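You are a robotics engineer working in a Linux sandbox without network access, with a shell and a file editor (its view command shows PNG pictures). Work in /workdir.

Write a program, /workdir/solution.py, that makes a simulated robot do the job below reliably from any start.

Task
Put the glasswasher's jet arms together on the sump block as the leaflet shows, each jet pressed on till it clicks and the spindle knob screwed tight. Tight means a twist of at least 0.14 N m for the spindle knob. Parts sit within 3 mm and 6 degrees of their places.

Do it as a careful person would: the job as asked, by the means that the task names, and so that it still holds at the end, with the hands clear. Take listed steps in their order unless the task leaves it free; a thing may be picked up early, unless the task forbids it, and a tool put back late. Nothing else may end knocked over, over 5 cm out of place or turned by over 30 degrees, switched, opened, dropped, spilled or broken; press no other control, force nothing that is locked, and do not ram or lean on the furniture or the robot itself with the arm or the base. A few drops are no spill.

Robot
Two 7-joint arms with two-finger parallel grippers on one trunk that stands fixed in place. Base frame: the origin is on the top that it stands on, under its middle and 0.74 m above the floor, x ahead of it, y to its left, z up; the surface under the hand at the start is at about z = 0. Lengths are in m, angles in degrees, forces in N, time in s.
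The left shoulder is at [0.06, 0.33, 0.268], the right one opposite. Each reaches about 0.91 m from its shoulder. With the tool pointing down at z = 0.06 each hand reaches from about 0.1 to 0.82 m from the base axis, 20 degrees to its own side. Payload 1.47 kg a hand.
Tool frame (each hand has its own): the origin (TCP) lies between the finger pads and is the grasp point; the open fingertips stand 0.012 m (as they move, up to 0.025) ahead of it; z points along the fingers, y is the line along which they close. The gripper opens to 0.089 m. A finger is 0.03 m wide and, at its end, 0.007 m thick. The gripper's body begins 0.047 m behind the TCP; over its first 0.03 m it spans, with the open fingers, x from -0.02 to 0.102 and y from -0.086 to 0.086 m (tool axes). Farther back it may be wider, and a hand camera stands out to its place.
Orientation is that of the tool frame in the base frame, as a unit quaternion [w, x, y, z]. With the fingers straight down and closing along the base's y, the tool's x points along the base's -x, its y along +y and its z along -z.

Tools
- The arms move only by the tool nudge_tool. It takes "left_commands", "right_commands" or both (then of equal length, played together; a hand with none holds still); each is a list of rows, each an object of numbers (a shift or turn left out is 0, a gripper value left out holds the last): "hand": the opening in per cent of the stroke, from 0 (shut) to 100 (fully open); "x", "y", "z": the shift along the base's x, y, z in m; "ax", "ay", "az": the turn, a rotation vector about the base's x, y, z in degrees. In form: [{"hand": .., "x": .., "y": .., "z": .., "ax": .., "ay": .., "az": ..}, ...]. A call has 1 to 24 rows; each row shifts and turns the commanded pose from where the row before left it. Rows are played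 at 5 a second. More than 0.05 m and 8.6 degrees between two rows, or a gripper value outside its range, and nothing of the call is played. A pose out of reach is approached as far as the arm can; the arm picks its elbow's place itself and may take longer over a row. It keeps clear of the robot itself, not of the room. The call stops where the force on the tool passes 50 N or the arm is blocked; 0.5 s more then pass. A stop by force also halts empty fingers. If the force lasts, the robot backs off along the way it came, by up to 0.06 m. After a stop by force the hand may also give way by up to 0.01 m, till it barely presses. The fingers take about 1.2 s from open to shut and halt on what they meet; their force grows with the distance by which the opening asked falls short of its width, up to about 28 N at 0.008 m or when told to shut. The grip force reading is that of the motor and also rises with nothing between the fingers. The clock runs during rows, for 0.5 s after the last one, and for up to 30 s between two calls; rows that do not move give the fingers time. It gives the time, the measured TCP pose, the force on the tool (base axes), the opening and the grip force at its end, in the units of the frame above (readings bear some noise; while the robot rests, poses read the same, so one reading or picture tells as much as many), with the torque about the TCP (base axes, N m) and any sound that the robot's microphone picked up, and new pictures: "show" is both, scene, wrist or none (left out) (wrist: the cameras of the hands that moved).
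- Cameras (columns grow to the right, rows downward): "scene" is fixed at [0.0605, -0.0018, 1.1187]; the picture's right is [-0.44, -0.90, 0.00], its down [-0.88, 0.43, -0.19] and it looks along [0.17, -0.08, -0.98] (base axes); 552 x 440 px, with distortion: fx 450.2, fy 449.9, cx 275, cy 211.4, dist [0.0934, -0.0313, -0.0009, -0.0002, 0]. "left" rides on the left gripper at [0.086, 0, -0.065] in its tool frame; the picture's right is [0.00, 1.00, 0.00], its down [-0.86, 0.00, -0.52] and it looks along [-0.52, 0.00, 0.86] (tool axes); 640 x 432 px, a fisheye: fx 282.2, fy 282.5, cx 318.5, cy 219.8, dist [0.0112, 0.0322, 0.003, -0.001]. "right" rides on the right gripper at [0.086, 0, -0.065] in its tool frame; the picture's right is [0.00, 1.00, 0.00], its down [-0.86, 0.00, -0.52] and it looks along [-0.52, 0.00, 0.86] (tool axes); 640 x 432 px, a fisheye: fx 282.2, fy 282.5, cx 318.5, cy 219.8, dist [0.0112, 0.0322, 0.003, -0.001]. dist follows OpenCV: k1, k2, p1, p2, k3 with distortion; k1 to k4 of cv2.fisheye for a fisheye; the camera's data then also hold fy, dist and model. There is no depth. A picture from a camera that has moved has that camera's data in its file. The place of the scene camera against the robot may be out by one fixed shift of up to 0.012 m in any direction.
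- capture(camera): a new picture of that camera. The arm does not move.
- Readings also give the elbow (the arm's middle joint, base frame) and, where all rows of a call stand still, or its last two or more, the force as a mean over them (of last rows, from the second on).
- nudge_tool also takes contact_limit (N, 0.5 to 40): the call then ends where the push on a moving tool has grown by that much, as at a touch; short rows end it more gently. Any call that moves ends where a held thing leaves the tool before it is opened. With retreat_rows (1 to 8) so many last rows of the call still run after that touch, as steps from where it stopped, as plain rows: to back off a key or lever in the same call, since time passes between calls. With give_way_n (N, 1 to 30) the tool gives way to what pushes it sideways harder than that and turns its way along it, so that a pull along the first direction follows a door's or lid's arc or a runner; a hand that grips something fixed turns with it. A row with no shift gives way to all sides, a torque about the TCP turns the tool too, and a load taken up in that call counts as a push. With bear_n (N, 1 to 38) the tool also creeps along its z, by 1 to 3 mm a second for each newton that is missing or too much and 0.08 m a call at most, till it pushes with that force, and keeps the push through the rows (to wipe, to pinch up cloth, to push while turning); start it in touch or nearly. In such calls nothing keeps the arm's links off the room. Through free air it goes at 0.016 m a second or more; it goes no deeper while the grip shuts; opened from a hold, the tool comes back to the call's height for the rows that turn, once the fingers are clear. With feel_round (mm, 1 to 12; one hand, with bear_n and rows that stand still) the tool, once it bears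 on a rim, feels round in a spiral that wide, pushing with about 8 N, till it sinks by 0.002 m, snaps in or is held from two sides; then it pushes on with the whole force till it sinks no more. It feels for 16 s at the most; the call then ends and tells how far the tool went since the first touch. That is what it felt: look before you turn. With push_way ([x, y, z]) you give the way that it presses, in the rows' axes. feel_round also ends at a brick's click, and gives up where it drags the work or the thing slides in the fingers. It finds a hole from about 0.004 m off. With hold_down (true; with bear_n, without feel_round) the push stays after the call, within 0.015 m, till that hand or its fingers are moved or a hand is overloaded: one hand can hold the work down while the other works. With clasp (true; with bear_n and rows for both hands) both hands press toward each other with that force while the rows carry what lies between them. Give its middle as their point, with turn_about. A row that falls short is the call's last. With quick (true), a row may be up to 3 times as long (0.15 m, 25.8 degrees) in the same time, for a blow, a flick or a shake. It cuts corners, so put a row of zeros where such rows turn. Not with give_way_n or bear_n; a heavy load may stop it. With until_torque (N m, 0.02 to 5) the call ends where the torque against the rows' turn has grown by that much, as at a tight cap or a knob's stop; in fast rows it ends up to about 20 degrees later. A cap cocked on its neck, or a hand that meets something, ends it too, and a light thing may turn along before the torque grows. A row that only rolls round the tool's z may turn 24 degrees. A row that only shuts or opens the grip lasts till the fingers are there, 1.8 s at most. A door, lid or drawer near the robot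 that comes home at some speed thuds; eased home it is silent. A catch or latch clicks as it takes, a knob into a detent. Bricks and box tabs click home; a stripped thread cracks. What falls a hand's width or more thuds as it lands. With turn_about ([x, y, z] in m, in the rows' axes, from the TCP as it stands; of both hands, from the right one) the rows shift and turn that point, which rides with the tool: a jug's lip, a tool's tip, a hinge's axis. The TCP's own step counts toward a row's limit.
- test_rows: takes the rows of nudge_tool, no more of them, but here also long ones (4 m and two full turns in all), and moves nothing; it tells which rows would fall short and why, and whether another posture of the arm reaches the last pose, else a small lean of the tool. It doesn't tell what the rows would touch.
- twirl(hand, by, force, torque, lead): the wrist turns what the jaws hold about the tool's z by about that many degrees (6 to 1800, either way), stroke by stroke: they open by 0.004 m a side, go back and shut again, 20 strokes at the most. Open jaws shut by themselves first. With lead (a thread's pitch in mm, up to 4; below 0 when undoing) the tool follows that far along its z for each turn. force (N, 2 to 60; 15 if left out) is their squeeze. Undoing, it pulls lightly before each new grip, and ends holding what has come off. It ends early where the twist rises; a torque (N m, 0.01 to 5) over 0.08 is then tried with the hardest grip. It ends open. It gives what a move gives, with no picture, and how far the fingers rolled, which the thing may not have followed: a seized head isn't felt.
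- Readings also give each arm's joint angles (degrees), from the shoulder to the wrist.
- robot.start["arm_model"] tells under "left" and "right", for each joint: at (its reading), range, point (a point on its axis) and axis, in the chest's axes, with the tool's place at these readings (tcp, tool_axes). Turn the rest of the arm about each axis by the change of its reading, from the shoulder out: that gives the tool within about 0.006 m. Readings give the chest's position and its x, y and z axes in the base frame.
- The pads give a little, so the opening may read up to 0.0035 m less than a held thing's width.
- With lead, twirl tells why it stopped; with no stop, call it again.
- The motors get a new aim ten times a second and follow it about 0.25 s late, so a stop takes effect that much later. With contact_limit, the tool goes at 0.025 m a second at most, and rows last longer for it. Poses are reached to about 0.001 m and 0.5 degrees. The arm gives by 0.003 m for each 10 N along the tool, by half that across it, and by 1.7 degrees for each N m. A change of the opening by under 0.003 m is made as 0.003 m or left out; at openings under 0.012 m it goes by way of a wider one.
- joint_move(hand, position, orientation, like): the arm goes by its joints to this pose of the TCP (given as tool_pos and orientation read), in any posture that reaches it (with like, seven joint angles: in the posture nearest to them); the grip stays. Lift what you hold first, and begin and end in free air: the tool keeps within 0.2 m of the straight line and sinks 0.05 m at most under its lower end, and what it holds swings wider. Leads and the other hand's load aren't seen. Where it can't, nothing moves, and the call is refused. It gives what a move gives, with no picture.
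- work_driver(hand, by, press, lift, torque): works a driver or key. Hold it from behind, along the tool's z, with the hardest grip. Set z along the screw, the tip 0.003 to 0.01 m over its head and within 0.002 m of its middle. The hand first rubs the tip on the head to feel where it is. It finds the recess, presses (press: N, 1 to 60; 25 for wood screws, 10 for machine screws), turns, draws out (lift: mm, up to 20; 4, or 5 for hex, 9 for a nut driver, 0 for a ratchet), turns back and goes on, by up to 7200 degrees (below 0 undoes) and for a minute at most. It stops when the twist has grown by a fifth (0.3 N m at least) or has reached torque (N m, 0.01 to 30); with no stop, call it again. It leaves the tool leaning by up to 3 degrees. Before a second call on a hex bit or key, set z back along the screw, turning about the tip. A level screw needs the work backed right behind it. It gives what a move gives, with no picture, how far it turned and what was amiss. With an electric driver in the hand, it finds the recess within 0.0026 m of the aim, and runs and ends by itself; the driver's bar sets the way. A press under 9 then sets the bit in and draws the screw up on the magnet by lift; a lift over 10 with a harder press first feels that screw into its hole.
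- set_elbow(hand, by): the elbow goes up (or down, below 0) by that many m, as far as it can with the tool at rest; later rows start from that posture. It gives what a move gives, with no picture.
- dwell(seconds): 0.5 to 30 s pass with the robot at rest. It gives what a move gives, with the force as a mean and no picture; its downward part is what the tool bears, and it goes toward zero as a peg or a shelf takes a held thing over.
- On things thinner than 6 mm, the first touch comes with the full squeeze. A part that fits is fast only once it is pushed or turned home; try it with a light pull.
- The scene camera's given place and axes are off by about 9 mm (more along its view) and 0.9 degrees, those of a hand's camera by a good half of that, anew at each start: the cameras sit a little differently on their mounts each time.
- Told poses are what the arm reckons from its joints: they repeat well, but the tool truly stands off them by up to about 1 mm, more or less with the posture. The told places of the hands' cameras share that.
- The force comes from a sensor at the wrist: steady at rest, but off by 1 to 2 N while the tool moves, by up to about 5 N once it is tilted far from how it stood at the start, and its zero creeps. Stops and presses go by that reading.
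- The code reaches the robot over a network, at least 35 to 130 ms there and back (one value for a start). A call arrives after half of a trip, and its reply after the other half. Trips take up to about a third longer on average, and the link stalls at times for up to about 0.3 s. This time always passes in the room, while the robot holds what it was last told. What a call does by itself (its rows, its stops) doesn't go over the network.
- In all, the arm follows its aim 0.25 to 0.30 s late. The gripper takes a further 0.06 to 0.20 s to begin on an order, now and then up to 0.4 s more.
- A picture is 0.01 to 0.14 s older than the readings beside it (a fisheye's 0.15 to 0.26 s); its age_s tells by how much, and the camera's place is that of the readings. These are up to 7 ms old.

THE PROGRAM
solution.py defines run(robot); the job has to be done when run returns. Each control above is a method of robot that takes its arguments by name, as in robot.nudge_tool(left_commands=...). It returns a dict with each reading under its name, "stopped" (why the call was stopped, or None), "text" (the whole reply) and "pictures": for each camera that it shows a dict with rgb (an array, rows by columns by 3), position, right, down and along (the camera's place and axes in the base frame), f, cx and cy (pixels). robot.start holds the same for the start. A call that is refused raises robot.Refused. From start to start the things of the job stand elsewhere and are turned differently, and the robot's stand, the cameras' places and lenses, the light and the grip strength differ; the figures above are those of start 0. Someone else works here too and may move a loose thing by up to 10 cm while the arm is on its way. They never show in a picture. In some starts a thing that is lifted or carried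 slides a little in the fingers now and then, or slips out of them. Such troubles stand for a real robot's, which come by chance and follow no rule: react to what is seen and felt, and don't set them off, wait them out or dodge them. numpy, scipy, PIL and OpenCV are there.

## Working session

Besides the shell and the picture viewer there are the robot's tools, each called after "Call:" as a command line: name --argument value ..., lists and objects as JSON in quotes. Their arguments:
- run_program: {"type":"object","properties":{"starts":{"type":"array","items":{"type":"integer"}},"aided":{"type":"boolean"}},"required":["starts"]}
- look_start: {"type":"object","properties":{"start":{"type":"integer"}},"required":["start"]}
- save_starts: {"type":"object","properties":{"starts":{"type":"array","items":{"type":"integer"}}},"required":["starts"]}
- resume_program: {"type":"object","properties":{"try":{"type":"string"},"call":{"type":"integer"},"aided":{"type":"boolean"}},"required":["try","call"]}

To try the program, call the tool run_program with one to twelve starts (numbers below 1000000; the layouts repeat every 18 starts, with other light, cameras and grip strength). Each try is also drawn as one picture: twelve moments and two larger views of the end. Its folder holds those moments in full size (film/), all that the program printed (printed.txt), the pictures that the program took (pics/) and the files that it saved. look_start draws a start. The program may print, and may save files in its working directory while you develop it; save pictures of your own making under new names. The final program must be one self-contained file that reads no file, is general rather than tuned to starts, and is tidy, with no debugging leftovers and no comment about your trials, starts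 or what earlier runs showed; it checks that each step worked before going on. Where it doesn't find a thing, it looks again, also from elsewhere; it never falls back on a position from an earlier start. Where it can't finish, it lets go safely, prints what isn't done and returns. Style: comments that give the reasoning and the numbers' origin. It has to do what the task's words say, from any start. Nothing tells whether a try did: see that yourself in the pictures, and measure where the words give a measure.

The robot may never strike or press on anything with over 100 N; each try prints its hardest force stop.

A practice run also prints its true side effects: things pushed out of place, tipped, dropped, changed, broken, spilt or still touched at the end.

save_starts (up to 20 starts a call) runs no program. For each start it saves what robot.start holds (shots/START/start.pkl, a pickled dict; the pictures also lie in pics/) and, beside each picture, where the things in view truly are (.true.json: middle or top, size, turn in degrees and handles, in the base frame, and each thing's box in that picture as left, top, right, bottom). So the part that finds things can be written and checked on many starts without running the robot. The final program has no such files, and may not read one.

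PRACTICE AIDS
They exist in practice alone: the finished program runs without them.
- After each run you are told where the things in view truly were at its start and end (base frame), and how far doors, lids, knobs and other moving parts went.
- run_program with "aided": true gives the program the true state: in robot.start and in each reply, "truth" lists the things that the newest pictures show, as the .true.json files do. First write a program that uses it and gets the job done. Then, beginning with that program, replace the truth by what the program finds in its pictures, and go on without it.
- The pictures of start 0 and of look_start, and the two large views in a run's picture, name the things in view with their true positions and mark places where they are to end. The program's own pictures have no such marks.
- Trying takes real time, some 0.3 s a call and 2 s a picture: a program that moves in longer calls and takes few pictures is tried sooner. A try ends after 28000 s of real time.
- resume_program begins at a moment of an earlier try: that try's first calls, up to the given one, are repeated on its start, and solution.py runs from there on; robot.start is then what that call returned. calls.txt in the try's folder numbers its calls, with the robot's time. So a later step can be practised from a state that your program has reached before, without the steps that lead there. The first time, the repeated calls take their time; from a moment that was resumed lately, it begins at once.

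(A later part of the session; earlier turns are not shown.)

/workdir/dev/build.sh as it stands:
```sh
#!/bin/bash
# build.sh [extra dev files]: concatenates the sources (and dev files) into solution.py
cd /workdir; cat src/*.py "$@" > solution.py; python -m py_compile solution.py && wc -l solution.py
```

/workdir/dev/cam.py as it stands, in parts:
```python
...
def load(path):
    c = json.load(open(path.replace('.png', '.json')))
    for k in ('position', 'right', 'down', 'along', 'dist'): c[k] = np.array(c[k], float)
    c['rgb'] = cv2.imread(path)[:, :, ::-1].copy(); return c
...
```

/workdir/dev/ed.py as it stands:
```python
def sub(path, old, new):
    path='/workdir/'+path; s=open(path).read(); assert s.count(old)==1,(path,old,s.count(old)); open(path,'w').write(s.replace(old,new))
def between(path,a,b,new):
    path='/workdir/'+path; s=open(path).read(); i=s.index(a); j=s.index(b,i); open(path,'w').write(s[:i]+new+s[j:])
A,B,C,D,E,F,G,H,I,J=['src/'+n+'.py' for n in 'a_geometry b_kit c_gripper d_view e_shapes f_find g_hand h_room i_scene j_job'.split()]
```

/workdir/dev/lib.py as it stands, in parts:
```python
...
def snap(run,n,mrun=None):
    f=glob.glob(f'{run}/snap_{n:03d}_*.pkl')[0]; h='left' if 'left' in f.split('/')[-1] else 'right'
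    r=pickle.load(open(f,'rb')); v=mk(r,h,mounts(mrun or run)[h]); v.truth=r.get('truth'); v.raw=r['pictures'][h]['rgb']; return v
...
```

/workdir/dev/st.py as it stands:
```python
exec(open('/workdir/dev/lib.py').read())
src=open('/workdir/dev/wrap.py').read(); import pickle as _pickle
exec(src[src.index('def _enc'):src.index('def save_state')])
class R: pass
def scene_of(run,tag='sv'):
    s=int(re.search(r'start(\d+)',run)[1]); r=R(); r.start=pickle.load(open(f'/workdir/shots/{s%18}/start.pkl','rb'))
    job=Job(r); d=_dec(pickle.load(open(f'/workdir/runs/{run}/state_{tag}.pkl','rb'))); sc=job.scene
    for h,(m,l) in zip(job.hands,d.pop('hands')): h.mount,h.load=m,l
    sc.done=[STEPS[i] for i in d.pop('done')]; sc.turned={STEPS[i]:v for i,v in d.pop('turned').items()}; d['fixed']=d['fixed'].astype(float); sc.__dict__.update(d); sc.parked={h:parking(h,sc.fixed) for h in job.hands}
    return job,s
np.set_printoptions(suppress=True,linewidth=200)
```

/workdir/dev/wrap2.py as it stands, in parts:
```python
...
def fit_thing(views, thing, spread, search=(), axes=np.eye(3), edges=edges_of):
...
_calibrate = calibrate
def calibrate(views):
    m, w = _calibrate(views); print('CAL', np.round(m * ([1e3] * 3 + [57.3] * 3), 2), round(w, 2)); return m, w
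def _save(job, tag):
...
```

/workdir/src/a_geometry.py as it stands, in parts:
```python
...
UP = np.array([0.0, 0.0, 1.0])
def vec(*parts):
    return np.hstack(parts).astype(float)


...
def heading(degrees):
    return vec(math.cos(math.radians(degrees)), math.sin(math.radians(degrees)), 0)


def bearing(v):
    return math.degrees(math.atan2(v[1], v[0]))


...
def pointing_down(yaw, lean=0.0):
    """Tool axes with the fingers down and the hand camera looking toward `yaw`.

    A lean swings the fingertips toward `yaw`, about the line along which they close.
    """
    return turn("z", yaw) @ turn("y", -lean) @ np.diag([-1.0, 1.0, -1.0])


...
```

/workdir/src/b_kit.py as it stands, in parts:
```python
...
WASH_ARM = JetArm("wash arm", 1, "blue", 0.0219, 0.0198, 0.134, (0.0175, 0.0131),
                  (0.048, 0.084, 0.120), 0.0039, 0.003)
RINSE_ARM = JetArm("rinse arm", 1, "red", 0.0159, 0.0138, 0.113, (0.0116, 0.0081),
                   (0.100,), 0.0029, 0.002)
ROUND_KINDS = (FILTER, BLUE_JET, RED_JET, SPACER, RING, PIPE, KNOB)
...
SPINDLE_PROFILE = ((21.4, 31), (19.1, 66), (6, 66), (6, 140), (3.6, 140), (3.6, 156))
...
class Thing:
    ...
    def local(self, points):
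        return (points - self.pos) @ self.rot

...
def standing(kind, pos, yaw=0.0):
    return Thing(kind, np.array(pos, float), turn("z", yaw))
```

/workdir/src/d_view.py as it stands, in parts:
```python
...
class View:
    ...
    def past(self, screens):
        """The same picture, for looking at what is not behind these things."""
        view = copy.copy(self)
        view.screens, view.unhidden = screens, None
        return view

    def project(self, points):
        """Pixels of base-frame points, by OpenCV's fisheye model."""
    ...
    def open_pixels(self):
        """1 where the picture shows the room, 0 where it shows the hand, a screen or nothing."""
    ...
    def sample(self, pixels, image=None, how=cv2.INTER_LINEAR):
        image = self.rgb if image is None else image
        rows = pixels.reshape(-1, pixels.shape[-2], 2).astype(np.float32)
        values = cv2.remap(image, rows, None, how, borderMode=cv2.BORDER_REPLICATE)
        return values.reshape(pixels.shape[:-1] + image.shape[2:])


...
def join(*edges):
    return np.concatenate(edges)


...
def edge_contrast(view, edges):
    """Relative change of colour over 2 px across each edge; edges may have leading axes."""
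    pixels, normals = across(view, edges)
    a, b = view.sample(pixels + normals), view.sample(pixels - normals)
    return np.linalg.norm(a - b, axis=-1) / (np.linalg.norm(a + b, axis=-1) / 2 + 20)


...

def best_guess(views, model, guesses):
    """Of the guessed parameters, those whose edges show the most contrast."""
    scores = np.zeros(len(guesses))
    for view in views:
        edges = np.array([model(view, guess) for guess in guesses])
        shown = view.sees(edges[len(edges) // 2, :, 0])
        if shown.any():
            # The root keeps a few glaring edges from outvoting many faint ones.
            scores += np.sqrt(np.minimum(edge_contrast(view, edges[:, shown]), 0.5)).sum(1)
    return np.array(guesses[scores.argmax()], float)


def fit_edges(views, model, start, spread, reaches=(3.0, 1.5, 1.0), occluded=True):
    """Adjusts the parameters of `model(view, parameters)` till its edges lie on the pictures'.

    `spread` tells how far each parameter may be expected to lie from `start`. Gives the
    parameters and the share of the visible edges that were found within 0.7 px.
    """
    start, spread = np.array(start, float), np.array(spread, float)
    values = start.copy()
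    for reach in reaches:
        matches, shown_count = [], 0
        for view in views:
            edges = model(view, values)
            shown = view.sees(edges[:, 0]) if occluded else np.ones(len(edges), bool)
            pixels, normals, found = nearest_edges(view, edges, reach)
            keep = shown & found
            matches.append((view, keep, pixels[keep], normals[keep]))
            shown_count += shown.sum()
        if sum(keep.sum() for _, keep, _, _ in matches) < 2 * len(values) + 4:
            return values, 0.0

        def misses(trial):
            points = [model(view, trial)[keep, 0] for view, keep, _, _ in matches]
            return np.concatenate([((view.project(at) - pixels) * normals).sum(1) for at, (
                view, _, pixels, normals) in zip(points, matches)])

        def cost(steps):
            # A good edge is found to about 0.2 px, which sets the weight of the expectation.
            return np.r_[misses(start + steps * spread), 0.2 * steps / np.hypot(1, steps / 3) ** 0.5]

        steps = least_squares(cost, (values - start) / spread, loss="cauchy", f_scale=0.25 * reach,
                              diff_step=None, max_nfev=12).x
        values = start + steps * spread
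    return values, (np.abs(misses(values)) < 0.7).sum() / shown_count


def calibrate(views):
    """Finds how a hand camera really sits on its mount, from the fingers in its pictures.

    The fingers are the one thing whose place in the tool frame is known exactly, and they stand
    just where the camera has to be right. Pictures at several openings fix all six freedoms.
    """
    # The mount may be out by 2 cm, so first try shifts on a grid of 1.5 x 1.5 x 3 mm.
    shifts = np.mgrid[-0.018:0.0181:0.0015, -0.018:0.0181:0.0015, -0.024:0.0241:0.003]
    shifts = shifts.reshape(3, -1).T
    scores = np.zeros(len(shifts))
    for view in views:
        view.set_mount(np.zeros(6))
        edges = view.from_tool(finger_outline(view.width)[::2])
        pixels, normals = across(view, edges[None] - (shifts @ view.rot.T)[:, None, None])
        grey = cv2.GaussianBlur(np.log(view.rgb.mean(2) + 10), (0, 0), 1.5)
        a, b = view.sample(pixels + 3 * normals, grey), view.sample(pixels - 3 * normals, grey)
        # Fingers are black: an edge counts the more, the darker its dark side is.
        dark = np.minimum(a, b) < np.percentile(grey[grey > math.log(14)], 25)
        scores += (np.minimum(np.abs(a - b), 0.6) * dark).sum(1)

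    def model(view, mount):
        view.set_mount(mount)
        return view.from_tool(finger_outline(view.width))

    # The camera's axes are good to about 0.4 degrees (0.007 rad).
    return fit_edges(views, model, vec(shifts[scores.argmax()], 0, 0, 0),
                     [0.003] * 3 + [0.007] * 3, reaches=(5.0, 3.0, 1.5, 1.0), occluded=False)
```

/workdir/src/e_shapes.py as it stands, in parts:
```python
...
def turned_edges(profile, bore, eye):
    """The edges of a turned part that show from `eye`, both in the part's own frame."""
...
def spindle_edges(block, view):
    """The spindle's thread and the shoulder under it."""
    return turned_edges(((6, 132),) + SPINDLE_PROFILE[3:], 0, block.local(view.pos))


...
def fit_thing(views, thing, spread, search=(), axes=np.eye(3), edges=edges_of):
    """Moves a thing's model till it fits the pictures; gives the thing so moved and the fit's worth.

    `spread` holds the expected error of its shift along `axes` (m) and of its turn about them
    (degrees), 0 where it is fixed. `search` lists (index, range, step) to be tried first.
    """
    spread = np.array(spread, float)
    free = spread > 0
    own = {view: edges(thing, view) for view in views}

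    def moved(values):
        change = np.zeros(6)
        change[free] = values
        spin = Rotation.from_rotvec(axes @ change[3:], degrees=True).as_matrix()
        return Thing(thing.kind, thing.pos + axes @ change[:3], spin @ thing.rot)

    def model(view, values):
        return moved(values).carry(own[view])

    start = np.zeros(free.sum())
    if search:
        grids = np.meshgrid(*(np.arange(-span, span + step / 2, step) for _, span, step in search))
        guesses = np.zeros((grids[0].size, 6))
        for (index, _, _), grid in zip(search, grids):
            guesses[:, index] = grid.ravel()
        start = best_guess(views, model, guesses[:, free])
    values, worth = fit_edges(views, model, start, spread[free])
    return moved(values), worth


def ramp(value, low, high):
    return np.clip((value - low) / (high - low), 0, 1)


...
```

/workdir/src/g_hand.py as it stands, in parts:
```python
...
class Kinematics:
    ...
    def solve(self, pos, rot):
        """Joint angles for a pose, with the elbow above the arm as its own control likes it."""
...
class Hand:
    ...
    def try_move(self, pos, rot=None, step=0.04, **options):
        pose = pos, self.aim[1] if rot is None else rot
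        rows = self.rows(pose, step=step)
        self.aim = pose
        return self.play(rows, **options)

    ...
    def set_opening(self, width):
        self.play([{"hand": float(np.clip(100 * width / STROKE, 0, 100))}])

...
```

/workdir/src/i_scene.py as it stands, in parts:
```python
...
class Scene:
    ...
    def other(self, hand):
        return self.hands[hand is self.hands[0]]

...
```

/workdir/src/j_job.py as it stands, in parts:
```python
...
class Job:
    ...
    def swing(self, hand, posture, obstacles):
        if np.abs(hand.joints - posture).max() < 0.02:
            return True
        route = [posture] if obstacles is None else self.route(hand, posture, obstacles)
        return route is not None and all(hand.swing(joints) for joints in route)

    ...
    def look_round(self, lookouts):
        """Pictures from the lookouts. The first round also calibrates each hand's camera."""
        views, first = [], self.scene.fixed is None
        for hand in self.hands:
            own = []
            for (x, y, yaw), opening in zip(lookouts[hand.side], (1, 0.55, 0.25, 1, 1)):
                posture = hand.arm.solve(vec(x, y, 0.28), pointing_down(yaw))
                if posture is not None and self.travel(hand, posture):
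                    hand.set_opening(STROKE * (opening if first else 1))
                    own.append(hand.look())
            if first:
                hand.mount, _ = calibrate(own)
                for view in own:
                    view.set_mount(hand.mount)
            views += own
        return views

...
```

View /workdir/view/a.png

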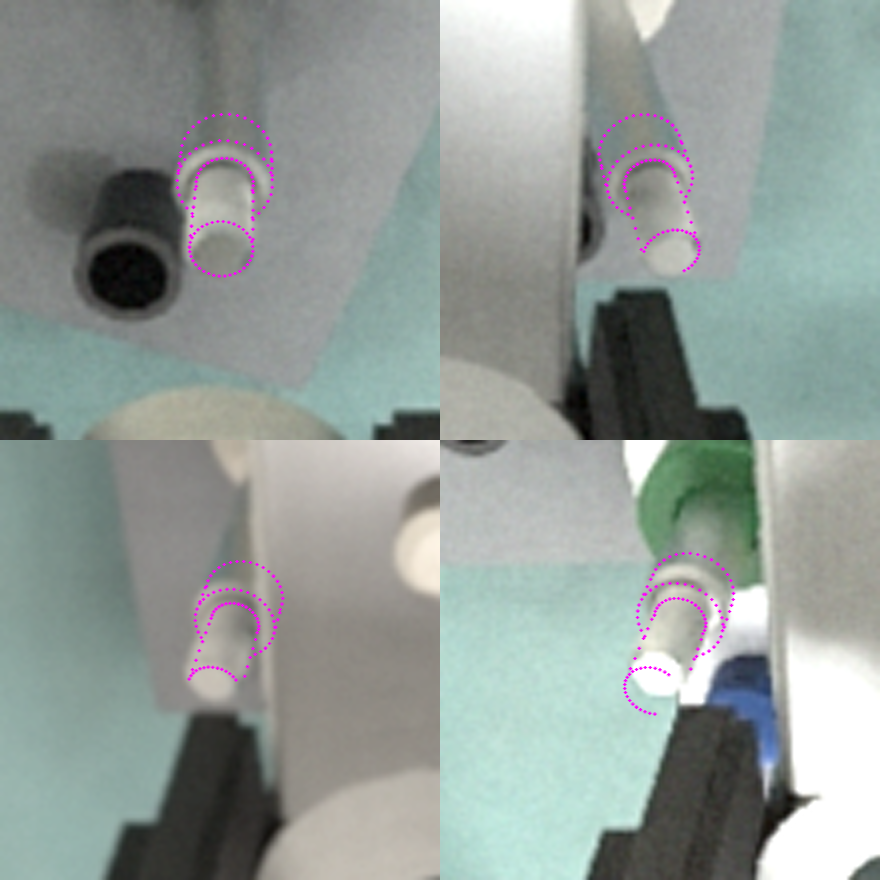

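```bash
cd /workdir && cat > dev/x5.py <<'EOF'
def run(robot):
    import re
    job = Job(robot); sc = job.scene; out = []
    robot._r.test_rows
    def probe(hand, pos, rot, tag):
        rows = hand.rows((pos, rot), step=1.0)
        shift = pos - hand.aim[0]
        t = robot._r.test_rows(**{hand.side + '_commands': [dict(x=float(shift[0]), y=float(shift[1]), z=float(shift[2]))]})['text']
        out.append(dict(tag=tag, side=hand.side, start=hand.aim[0], goal=pos, rot=hand.aim[1], width=hand.width, joints=hand.joints, other=sc.other(hand).joints, text=t))
    for hand in job.hands:
        idle = sc.other(hand); s = 1 if hand.side == 'left' else -1
        idle.swing(idle.arm.solve(vec(idle.arm.shoulder[:2], 0.33) + 0.27 * heading(-65 * s), pointing_down(-65 * s + 180)))
        hand.set_opening(0.03)
        # toward the other arm's base, own base and the mast, low and high
        for name, base, start in (('other', idle.arm.shoulder, idle.arm.shoulder * (1, 1, 0) + 0.27 * heading(50 * s)), ('own', hand.arm.shoulder, hand.arm.shoulder * (1, 1, 0) + 0.27 * heading(-35 * s)), ('mast', np.zeros(3), 0.25 * heading(0))):
            toward = bearing(base - start)
            for dy in (0, 45, 90, 135, 180, -135, -90, -45):
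                for lean in (0, 22, -22) if dy in (0, 180) else (0,):
                    if s < 0 and dy in (45, 135, -135, -45) and name != 'other': continue
                    j = hand.arm.solve(start + 0.29 * UP, pointing_down(toward + dy, lean))
                    if j is None or not hand.swing(j): continue
                    for z in (0.028, 0.125, 0.2, 0.29):
                        if not hand.try_move(vec(start[:2], max(z, 0.125))): continue
                        rows = [dict(z=float(z - hand.aim[0][2])), dict(x=float(base[0] - start[0]), y=float(base[1] - start[1]))]
                        t = robot._r.test_rows(**{hand.side + '_commands': rows})['text']
                        out.append(dict(tag=(name, dy, lean, z), side=hand.side, start=vec(start[:2], z), goal=vec(base[:2], z), rot=hand.aim[1], width=hand.width, joints=hand.joints, other=idle.joints, text=t))
            _pickle.dump(out, open('probes.pkl', 'wb'))
EOF
python - <<'EOF'
s=open('/workdir/dev/x5.py').read()
a=s.index("    robot._r.test_rows\n"); b=s.index("    for hand in job.hands:")
s=s[:a]+s[b:]
s=s.replace("""                        if not hand.try_move(vec(start[:2], max(z, 0.125))): continue
""","")
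open('/workdir/dev/x5.py','w').write(s)
EOF
dev/build.sh dev/x5.py dev/wrap.py
```

```text
1793 solution.py
```

Call:
run_program --starts '[0]'

```text
start 0: the program ran to its end; ended at 146 s after 271 calls; force stops 1, the hardest at 58 N; side effects: none; picture: runs/019_start0/film.png
truly, at the start (base frame, m): filter middle [0.221, -0.498, 0.025], turned -133.0 degrees; overflow pipe middle [0.207, -0.087, 0.026], turned 68.0 degrees; slip ring middle [0.463, 0.136, 0.005], turned -168.0 degrees; slip ring middle [0.152, -0.084, 0.005], turned -115.0 degrees; wash arm middle [0.399, 0.279, 0.014], turned -90.0 degrees; spacer middle [0.434, -0.355, 0.011], turned 149.0 degrees; rinse arm middle [0.302, 0.332, 0.011], turned -96.0 degrees; blue jet middle [0.442, -0.17, 0.009], turned 25.0 degrees; blue jet middle [0.378, 0.032, 0.009], turned 113.0 degrees; blue jet middle [0.294, 0.139, 0.009], turned 133.0 degrees; blue jet middle [0.229, 0.207, 0.009], turned 94.0 degrees; blue jet middle [0.064, -0.085, 0.009], turned -17.0 degrees; blue jet middle [0.587, 0.217, 0.009], turned 114.0 degrees; red jet middle [0.419, -0.102, 0.009], turned 79.0 degrees; red jet middle [0.224, -0.387, 0.009], turned -75.0 degrees; spindle knob middle [0.154, -0.204, 0.008], turned 27.0 degrees
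truly, at the end (base frame, m): filter middle [0.221, -0.498, 0.025], turned -133.0 degrees; overflow pipe middle [0.207, -0.087, 0.026], turned 68.0 degrees; slip ring middle [0.463, 0.136, 0.005], turned -168.0 degrees; slip ring middle [0.152, -0.084, 0.005], turned -115.0 degrees; wash arm middle [0.399, 0.279, 0.014], turned -90.0 degrees; spacer middle [0.434, -0.355, 0.011], turned 149.0 degrees; rinse arm middle [0.302, 0.332, 0.011], turned -96.0 degrees; blue jet middle [0.442, -0.17, 0.009], turned 25.0 degrees; blue jet middle [0.378, 0.032, 0.009], turned 113.0 degrees; blue jet middle [0.294, 0.139, 0.009], turned 133.0 degrees; blue jet middle [0.229, 0.207, 0.009], turned 94.0 degrees; blue jet middle [0.064, -0.085, 0.009], turned -17.0 degrees; blue jet middle [0.587, 0.217, 0.009], turned 114.0 degrees; red jet middle [0.419, -0.102, 0.009], turned 79.0 degrees; red jet middle [0.224, -0.387, 0.009], turned -75.0 degrees; spindle knob middle [0.154, -0.204, 0.008], turned 27.0 degrees
```

```bash
cd /workdir; grep -B0 'joint.*stopped\|passed\|blocked' runs/019_start0/log.txt | cut -c1-260 | head -5; cat > /tmp/pr.py <<'EOF'
exec(open('/workdir/dev/st.py').read())
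job,s=scene_of('013_start36'); H={h.side:h for h in job.hands}
P=pickle.load(open('/workdir/runs/019_start0/probes.pkl','rb'))
print(len(P)); print(P[0]['text']); 
import collections
rows=collections.OrderedDict()
for p in P:
    m=re.search(r'\(row (\d): ([^;]*); short by ([\d.]+) m and ([\d.]+)',p['text'])
    name,dy,lean,z=p['tag']
    if not m: r='free'
    else: r='%s%s %3.0f'%('' if m[1]=='2' else '!',{"the arm would meet the robot's body":'B','the arm would meet the other arm':'O'}.get(m[2],m[2][:18]),float(m[3])*1e3)
    rows.setdefault((p['side'][0],name,dy,lean),[]).append(r)
for k,v in rows.items(): print(*k,' | '.join(v))
EOF
python /tmp/pr.py
```

```text
  #34 joint l {'position': [0.174, 0.575, 0.33]} -> [199.0, 557.7, 327.1] F[-1.4, 0.9, -0.5] T[-0.12, -0.15, 0.01] w30.4 g0 t86 stopped: the force on the tool passed its limit at 58 N (the readings are from after the stop) {'stops so far': '1, the hardest at 5
212
left hand would fall short: row 2 (row 2: the arm would meet the other arm; short by 0.183 m and 0.0 degrees; no clear posture reaches the last pose from here)
l other 0 0 O 183 | O 186 | O 204 | O 198
l other 0 22 B  94 | O 136 | O 169 | O 163
l other 0 -22 !O 121 | !O  24 | O 250 | O 236
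l other 90 0 O 183 | O 186 | O 197 | O 210
l other 135 0 O 183 | O 186 | O 211 | O 228
l other 180 0 O 183 | O 187 | O 253 | O 249
l other 180 -22 B 136 | O 190 | O 217 | O 200
l other -135 0 O 183 | O 186 | O 205 | O 207
l other -90 0 O 183 | O 200 | O 197 | O 211
l other -45 0 O 183 | O 186 | O 201 | O 195
l own 0 0 joint 4 at its end 180 | B 128 | B 127 | B  87
l own 0 22 joint 4 at its end 110 | B  93 | B  92 | B  96
l own 0 -22 B 225 | joint 2, 4 at its  243 | B 160 | B  84
l own 45 0 joint 4 at its end 179 | B 120 | B 117 | B  97
l own 90 0 joint 4 at its end 180 | B 132 | B 132 | B 100
l own 135 0 B 191 | joint 4, 7 at its  124 | B 129 | B  93
l own -135 0 joint 4 at its end 180 | B 122 | B 142 | B  98
l own -90 0 joint 4 at its end 180 | B 132 | B 132 | B 100
l own -45 0 joint 4 at its end 180 | B 118 | B 120 | B  94
l mast 0 0 B  73 | B  48 | B  28 | B   5
l mast 0 22 B  69 | B  36 | B  14 | free
l mast 0 -22 B 119 | B  86 | B  66 | B  44
l mast 45 0 B  85 | B  50 | B  27 | B   3
l mast 90 0 B 100 | B  67 | B  48 | B  25
l mast 180 0 B 128 | B 100 | B  80 | B  57
l mast 180 22 B 168 | B 136 | B 117 | B  94
l mast 180 -22 B  79 | B  54 | B  34 | B  11
l mast -135 0 B  85 | B  50 | B  28 | B   5
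l mast -90 0 B 100 | B  67 | B  48 | B  25
l mast -45 0 B  85 | B  50 | B  27 | B   3
r other 0 0 O 186 | O 188 | O 205 | O 193
r other 0 22 B  94 | O 141 | O 170 | O 165
r other 0 -22 !O 106 | !O   9 | O 243 | O 231
r other 45 0 O 186 | O 188 | O 194 | O 191
r other 90 0 O 186 | O 201 | O 198 | O 207
r other 135 0 O 186 | O 188 | O 202 | O 201
r other 180 0 O 186 | O 197 | O 255 | O 243
r other 180 -22 B 136 | O 195 | O 217 | O 193
r other -135 0 O 186 | O 187 | O 212 | O 225
r other -90 0 O 186 | O 187 | O 198 | O 207
r own 0 0 joint 4 at its end 180 | B 128 | B 127 | B  87
r own 0 22 joint 4 at its end 110 | B  93 | B  92 | B  96
r own 0 -22 B 225 | joint 2, 4 at its  243 | B 160 | B  84
r own 90 0 joint 4 at its end 180 | B 132 | B 132 | B 100
r own -90 0 joint 4 at its end 180 | B 132 | B 132 | B 100
r mast 0 0 B  73 | B  48 | B  28 | B   5
r mast 0 22 B  69 | B  36 | B  14 | free
r mast 0 -22 B 119 | B  86 | B  66 | B  44
r mast 90 0 B 100 | B  67 | B  48 | B  25
r mast 180 0 B 128 | B 100 | B  80 | B  57
r mast 180 22 B 168 | B 136 | B 117 | B  94
r mast 180 -22 B  79 | B  54 | B  34 | B  11
r mast -90 0 B 100 | B  67 | B  48 | B  25
```

```bash
cd /workdir && cat > /tmp/e.py <<'EOF'
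exec(open('/workdir/dev/ed.py').read())
between(D,'def best_guess(','def fit_edges(','''def best_guess(views, model, guesses):
    """Of the guessed parameters, those whose edges show the most contrast."""
    scores = np.zeros(len(guesses))
    for view in views:
        edges = np.array([model(view, guess) for guess in guesses])
        pixels = view.project(edges[..., 0, :])
        # The cap and the root keep a few glaring edges from outvoting many faint ones.
        contrast = np.sqrt(np.minimum(edge_contrast(view, edges), 0.25))
        shown = view.sample(pixels, view.open_pixels()) > 0.9
        if shown.any():
            scores += np.where(shown, contrast, contrast[shown].mean()).sum(1)
    return np.array(guesses[scores.argmax()], float)


''')
sub(D,'''    parameters and the share of the visible edges that were found within 0.7 px.
''','''    parameters, how many edges were found within 0.7 px, and how many were in sight.
''')
sub(D,"            return values, 0.0\n","            return values, 0, shown_count\n")
sub(D,"    return values, (np.abs(misses(values)) < 0.7).sum() / shown_count","    return values, (np.abs(misses(values)) < 0.7).sum(), shown_count")
sub(D,"reaches=(5.0, 3.0, 1.5, 1.0), occluded=False)","reaches=(5.0, 3.0, 1.5, 1.0), occluded=False)[0]")
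sub(D,"""cost, (values - start) / spread, loss="cauchy", f_scale=0.25 * reach,
                              diff_step=None, max_nfev=12).x""","""cost, (values - start) / spread, loss="cauchy", f_scale=0.25 * reach,
                              max_nfev=12).x""")
sub(J,"hand.mount, _ = calibrate(own)","hand.mount = calibrate(own)")
between(E,'    start = np.zeros(free.sum())','def ramp(','''    values, found, shown = fit_edges(views, model, np.zeros(free.sum()), spread[free])
    if search:
        grids = np.meshgrid(*(np.arange(-span, span + step / 2, step) for _, span, step in search))
        guesses = np.zeros((grids[0].size, 6))
        for (index, _, _), grid in zip(search, grids):
            guesses[:, index] = grid.ravel()
        rival = fit_edges(views, model, best_guess(views, model, guesses[:, free]), spread[free])
        # Among many guesses one may fit by chance, so it has to be clearly better.
        if rival[1] > found + 0.1 * shown:
            values, found, shown = rival[0], rival[1], max(shown, rival[2])
    return moved(values), found / max(shown, 10)


''')
sub(E,'''    """Moves a thing's model till it fits the pictures; gives the thing so moved and the fit's worth.

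    `spread` holds the expected error of its shift along `axes` (m) and of its turn about them
    (degrees), 0 where it is fixed. `search` lists (index, range, step) to be tried first.
''','''    """Moves a thing's model till it fits the pictures; gives the thing so moved and the fit's worth,
    which is the share of its edges in sight that were found.

    `spread` holds the expected error of its shift along `axes` (m) and of its turn about them
    (degrees), 0 where it is fixed. `search` lists (index, range, step) to be tried as well.
''')
sub(E,'''    return turned_edges(((6, 132),) + SPINDLE_PROFILE[3:], 0, block.local(view.pos))
''','''    edges = turned_edges(((6, 124),) + SPINDLE_PROFILE[3:], 0, block.local(view.pos))
    return edges[edges[:, 0, 2] > 0.125]
''')
s=open('/workdir/dev/wrap2.py').read()
s=s.replace("m, w = _calibrate(views); print('CAL', np.round(m * ([1e3] * 3 + [57.3] * 3), 2), round(w, 2)); return m, w","m = _calibrate(views); print('CAL', np.round(m * ([1e3] * 3 + [57.3] * 3), 2)); return m")
open('/workdir/dev/wrap2.py','w').write(s)
EOF
python /tmp/e.py; cat > dev/replay.py <<'EOF'
# rebuilds the inputs of logged fits of an (old style) run
exec(open('/workdir/dev/st.py').read())
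KINDS={k.name:k for k in ROUND_KINDS+(WASH_ARM,RINSE_ARM)}
def fits(run):
    n=0;step=None;out=[]
    for l in open(f'/workdir/runs/{run}/log.txt'):
        if l.startswith('  #'): n=int(l[3:].split()[0])
        if l.startswith('STEP'): step=l.split()[1]
        m=re.match(r'FIT (\w+) (.*?) d\[(.*?)\] r\[(.*?)\] at \[(.*?)\] yaw (\S+) worth ([\d.]+)',l)
        if m: out.append(dict(who=m[1],kind=KINDS.get(m[2],m[2]),d=np.array(m[3].split(),float)/1e3,r=np.array(m[4].split(),float),at=np.array(m[5].split(),float)/1e3,yaw=float(m[6]),worth=float(m[7]),n=n,step=step))
    return out
def true_block(run):
    for f in sorted(glob.glob(f'/workdir/runs/{run}/snap_*.pkl'))[:40]:
        for t in pickle.load(open(f,'rb'))['truth'] or []:
            if t['name']=='sump block': return standing('block',(*t['centre'][:2],0),-90)
    job,_=scene_of(run); b=job.scene.block.pos
    return standing('block',(round((b[0]-0.025)/0.05)*0.05+0.025,round((b[1]+0.0175)/0.05)*0.05-0.0175,0),-90)
EOF
cat > /tmp/t1.py <<'EOF'
exec(open('/workdir/dev/replay.py').read())
res=[]
for run in sorted(os.path.basename(r) for r in glob.glob('/workdir/runs/018*')) if (os:=__import__('os')) else ():
    F=fits(run); B=true_block(run); out=[]
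    for i,f in enumerate(F):
        if f['who']=='measure_block' and f['step'] in ('2','3','10','11','14','15'):
            v=snap('/workdir/runs/'+run,f['n']); L=F[i-1]; load=standing(L['kind'],L['at'],L['yaw'])
            for off in ((0,0),(0.002,-0.002)):
                b,w=fit_thing([v.past([load])],standing('block',B.pos+vec(off,0),-90),(0.002,0.002,0,0,0,0),((0,0.004,0.001),(1,0.004,0.001)),edges=spindle_edges)
                out.append(('%s:'%f['step'] if off[0]==0 else '/')+'%.1f,%.1f w%.2f'%(*((b.pos-B.pos)[:2]*1e3),w))
    print(run[-2:],' '.join(out))
EOF
sed -i '1a import os' /tmp/t1.py; sed -i 's/ if (os:=__import__(.os.)) else ()//' /tmp/t1.py; python /tmp/t1.py
```

```text
54 2:0.3,-0.1 w0.56 /1.0,0.4 w0.55 3:0.6,0.9 w0.62 /0.2,-0.1 w0.49 10:-0.2,0.9 w0.56 /-0.2,0.9 w0.52 11:0.6,0.6 w0.56 /0.8,1.0 w0.56
55 2:-0.3,-0.1 w0.61 /-0.3,-0.1 w0.58 3:-0.0,0.3 w0.66 /0.0,0.3 w0.57
56 2:0.3,-0.3 w0.49 /0.7,-0.0 w0.54 3:0.5,0.4 w0.55 /0.2,-1.2 w0.46 10:-0.3,-0.7 w0.60 /-0.3,-0.7 w0.57 11:0.5,-0.5 w0.59 /2.6,-1.2 w0.57
57 2:-0.2,0.0 w0.59 /0.2,0.2 w0.57 3:0.3,-1.1 w0.56 /0.3,-1.1 w0.44 10:-0.2,0.2 w0.55 /-0.2,0.3 w0.55 11:0.6,0.8 w0.46 /1.6,-0.7 w0.47
58 2:-0.0,0.1 w0.54 /0.2,0.2 w0.54 3:0.6,0.7 w0.58 /2.0,-2.1 w0.37 10:0.5,0.2 w0.58 /0.6,0.2 w0.60 11:0.2,0.4 w0.52 /2.2,-1.1 w0.56 14:0.4,0.5 w0.55 /1.1,0.6 w0.59 15:-0.0,1.1 w0.51 /0.1,1.1 w0.60
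59 2:-0.1,0.2 w0.59 /0.9,0.8 w0.61 3:0.8,0.9 w0.77 /0.8,1.0 w0.61
60 2:-0.1,0.6 w0.58 /-0.1,0.6 w0.58 3:0.1,1.0 w0.63 /1.1,-2.1 w0.24
61 2:0.1,-0.7 w0.47 /0.1,-1.0 w0.56 3:0.0,-1.5 w0.67 /0.0,-1.5 w0.57 10:0.0,-0.7 w0.56 /0.9,0.1 w0.56 11:1.1,0.1 w0.62 /1.0,0.1 w0.61
62 2:0.3,0.3 w0.51 /0.3,0.3 w0.56 3:0.9,0.2 w0.71 /1.0,-1.4 w0.51 10:-0.2,-0.2 w0.55 /-0.2,-0.2 w0.52 11:1.9,-1.0 w0.59 /3.0,-1.6 w0.55
63 2:-0.3,0.5 w0.56 /0.3,1.0 w0.55 3:0.1,0.6 w0.51 /-0.3,-0.6 w0.51 10:-0.5,0.3 w0.58 /-0.6,0.4 w0.55 11:0.2,0.1 w0.61 /0.2,0.0 w0.62 14:0.1,-0.0 w0.61 /-1.0,-0.1 w0.48 15:-0.3,0.0 w0.48 /2.1,-2.2 w0.37
64 2:0.1,0.4 w0.50 /1.3,-2.0 w0.43 2:0.2,0.1 w0.60 /0.2,0.0 w0.57 3:0.4,-0.4 w0.57 /0.3,-0.5 w0.53 3:0.7,-0.4 w0.58 /0.7,-0.4 w0.56
65 2:-0.2,0.6 w0.59 /0.1,0.7 w0.68 3:0.4,0.8 w0.69 /0.5,0.8 w0.54 3:0.6,0.3 w0.88 /-1.7,-4.3 w0.45
```

```bash
cd /workdir && wc -l src/*.py && cat src/a_*.py src/b_*.py
```

```text
   65 src/a_geometry.py
  110 src/b_kit.py
   46 src/c_gripper.py
  219 src/d_view.py
  144 src/e_shapes.py
  175 src/f_find.py
  184 src/g_hand.py
  167 src/h_room.py
  189 src/i_scene.py
  412 src/j_job.py
 1711 total
import copy
import math
from dataclasses import dataclass
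from itertools import islice, product

import cv2
import numpy as np
from scipy.optimize import least_squares
from scipy.spatial.transform import Rotation


# ---------------------------------------------------------------------------------- geometry

UP = np.array([0.0, 0.0, 1.0])


def vec(*parts):
    return np.hstack(parts).astype(float)


def unit(v):
    return v / np.maximum(np.linalg.norm(v, axis=-1, keepdims=True), 1e-12)


def turn(axis, degrees):
    return Rotation.from_euler(axis, degrees, degrees=True).as_matrix()


def wrap(degrees, period=360.0):
    return (degrees + period / 2) % period - period / 2


def heading(degrees):
    return vec(math.cos(math.radians(degrees)), math.sin(math.radians(degrees)), 0)


def bearing(v):
    return math.degrees(math.atan2(v[1], v[0]))


def apart(a, b):
    """Distance between two places as seen from above."""
    return math.hypot(a[0] - b[0], a[1] - b[1])


def pointing_down(yaw, lean=0.0):
    """Tool axes with the fingers down and the hand camera looking toward `yaw`.

    A lean swings the fingertips toward `yaw`, about the line along which they close.
    """
    return turn("z", yaw) @ turn("y", -lean) @ np.diag([-1.0, 1.0, -1.0])


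def yaw_of(rot):
    return bearing(rot[:, 1]) - 90.0


def lean_of(rot):
    return math.degrees(math.atan2(-rot[2, 0], -rot[2, 2]))


class Trouble(Exception):
    """A step went wrong in a way that its caller has to deal with."""


# ----------------------------------------------------------------------------------- the kit
# Sizes were measured in calibrated hand-camera pictures. A part's place is the middle of its foot.

@dataclass(frozen=True)
class Round:
    """A turned part."""
    name: str
    count: int
    colour: str
    profile: tuple      # (radius, height) in mm, from the foot up
    bore: float         # radius of the hole in its top
    grip: float         # height of the fingertips over its foot when it is held

    @property
    def radius(self):
        return max(radius for radius, _ in self.profile) / 1000

    @property
    def height(self):
        return self.profile[-1][1] / 1000


@dataclass(frozen=True)
class JetArm:
    """A tapered bar with a round hub, nipples on top and a coloured cap on each end."""
    name: str
    count: int
    colour: str
    radius: float       # of the hub
    height: float
    reach: float        # from the hub's middle to the cap
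    half_widths: tuple  # at the hub and at the cap
    nipples: tuple      # their distances from the hub's middle, on either side
    nipple_radius: float
    grip: float
    bore: float = 0.0065

    def width_at(self, x):
        return 2 * np.interp(x, (self.radius, self.reach), self.half_widths)


PIPE = Round("overflow pipe", 1, "black", ((11.9, 0.7), (11.9, 51.7)), 0.0088, 0.033)
FILTER = Round("filter", 1, "yellow", ((22.4, 0.7), (22.4, 38), (24.8, 38), (24.8, 49.5)), 0.0195, 0.032)
RING = Round("slip ring", 2, "white", ((17, 0.3), (17, 8.6)), 0.0065, 0.001)
SPACER = Round("spacer", 1, "green", ((12.9, 0.3), (12.9, 21.5)), 0.0064, 0.004)
KNOB = Round("spindle knob", 1, "black", ((14.6, 0.4), (14.6, 15)), 0.0042, 0.002)
BLUE_JET = Round("blue jet", 6, "blue", ((8.85, 0.4), (8.85, 11.6), (4, 17.1)), 0.0014, 0.002)
RED_JET = Round("red jet", 2, "red", ((7.75, 0.3), (7.75, 10.5), (4, 17.1)), 0.0014, 0.002)
WASH_ARM = JetArm("wash arm", 1, "blue", 0.0219, 0.0198, 0.134, (0.0175, 0.0131),
                  (0.048, 0.084, 0.120), 0.0039, 0.003)
RINSE_ARM = JetArm("rinse arm", 1, "red", 0.0159, 0.0138, 0.113, (0.0116, 0.0081),
                   (0.100,), 0.0029, 0.002)
ROUND_KINDS = (FILTER, BLUE_JET, RED_JET, SPACER, RING, PIPE, KNOB)

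NIPPLE_HEIGHT = 0.0061
CAP_LENGTH = 0.007

# The sump block: its origin is on the bench under the spindle, its x points to the filter's well.
BLOCK_HALF = (0.105, 0.055)
BLOCK_TOP = 0.031
WELL_FLOOR = 0.008
WELLS = {PIPE: (-0.068, 0.0127), FILTER: (0.068, 0.0235)}     # place along x, radius
BOSS_TOP = 0.066
SHOULDER_TOP = 0.140    # where the 12 mm spindle ends and its 8 mm thread begins
SPINDLE_TOP = 0.156
SPINDLE = Round("spindle", 1, "grey", ((6, 0), (6, 156)), 0, 0)
SPINDLE_PROFILE = ((21.4, 31), (19.1, 66), (6, 66), (6, 140), (3.6, 140), (3.6, 156))

# The leaflet leans back from its front foot.
LEAFLET_WIDTH, LEAFLET_DEPTH, LEAFLET_HEIGHT = 0.42, 0.193, 0.265


@dataclass(eq=False)
class Thing:
    """Something at a known place, with its axes in the base frame."""
    kind: object
    pos: np.ndarray
    rot: np.ndarray

    @property
    def yaw(self):
        return bearing(self.rot[:, 0])

    def carry(self, points):
        """From its own frame into the base frame."""
        return self.pos + points @ self.rot.T

    def local(self, points):
        return (points - self.pos) @ self.rot

    def seen_from(self, pos, rot):
        """The same thing in the frame that has this place and these axes."""
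        return Thing(self.kind, (self.pos - pos) @ rot, rot.T @ self.rot)

    def bounds(self):
        """The corners of the box round it, in its own frame."""
        kind = self.kind
        if isinstance(kind, Round):
            corner = vec(kind.radius, kind.radius, kind.height)
        elif isinstance(kind, JetArm):
            corner = vec(kind.reach + CAP_LENGTH, kind.half_widths[0], kind.height)
        else:
            corner = vec(BLOCK_HALF, BLOCK_TOP)
        return corner * (-1, -1, 0), corner


def standing(kind, pos, yaw=0.0):
    return Thing(kind, np.array(pos, float), turn("z", yaw))
```

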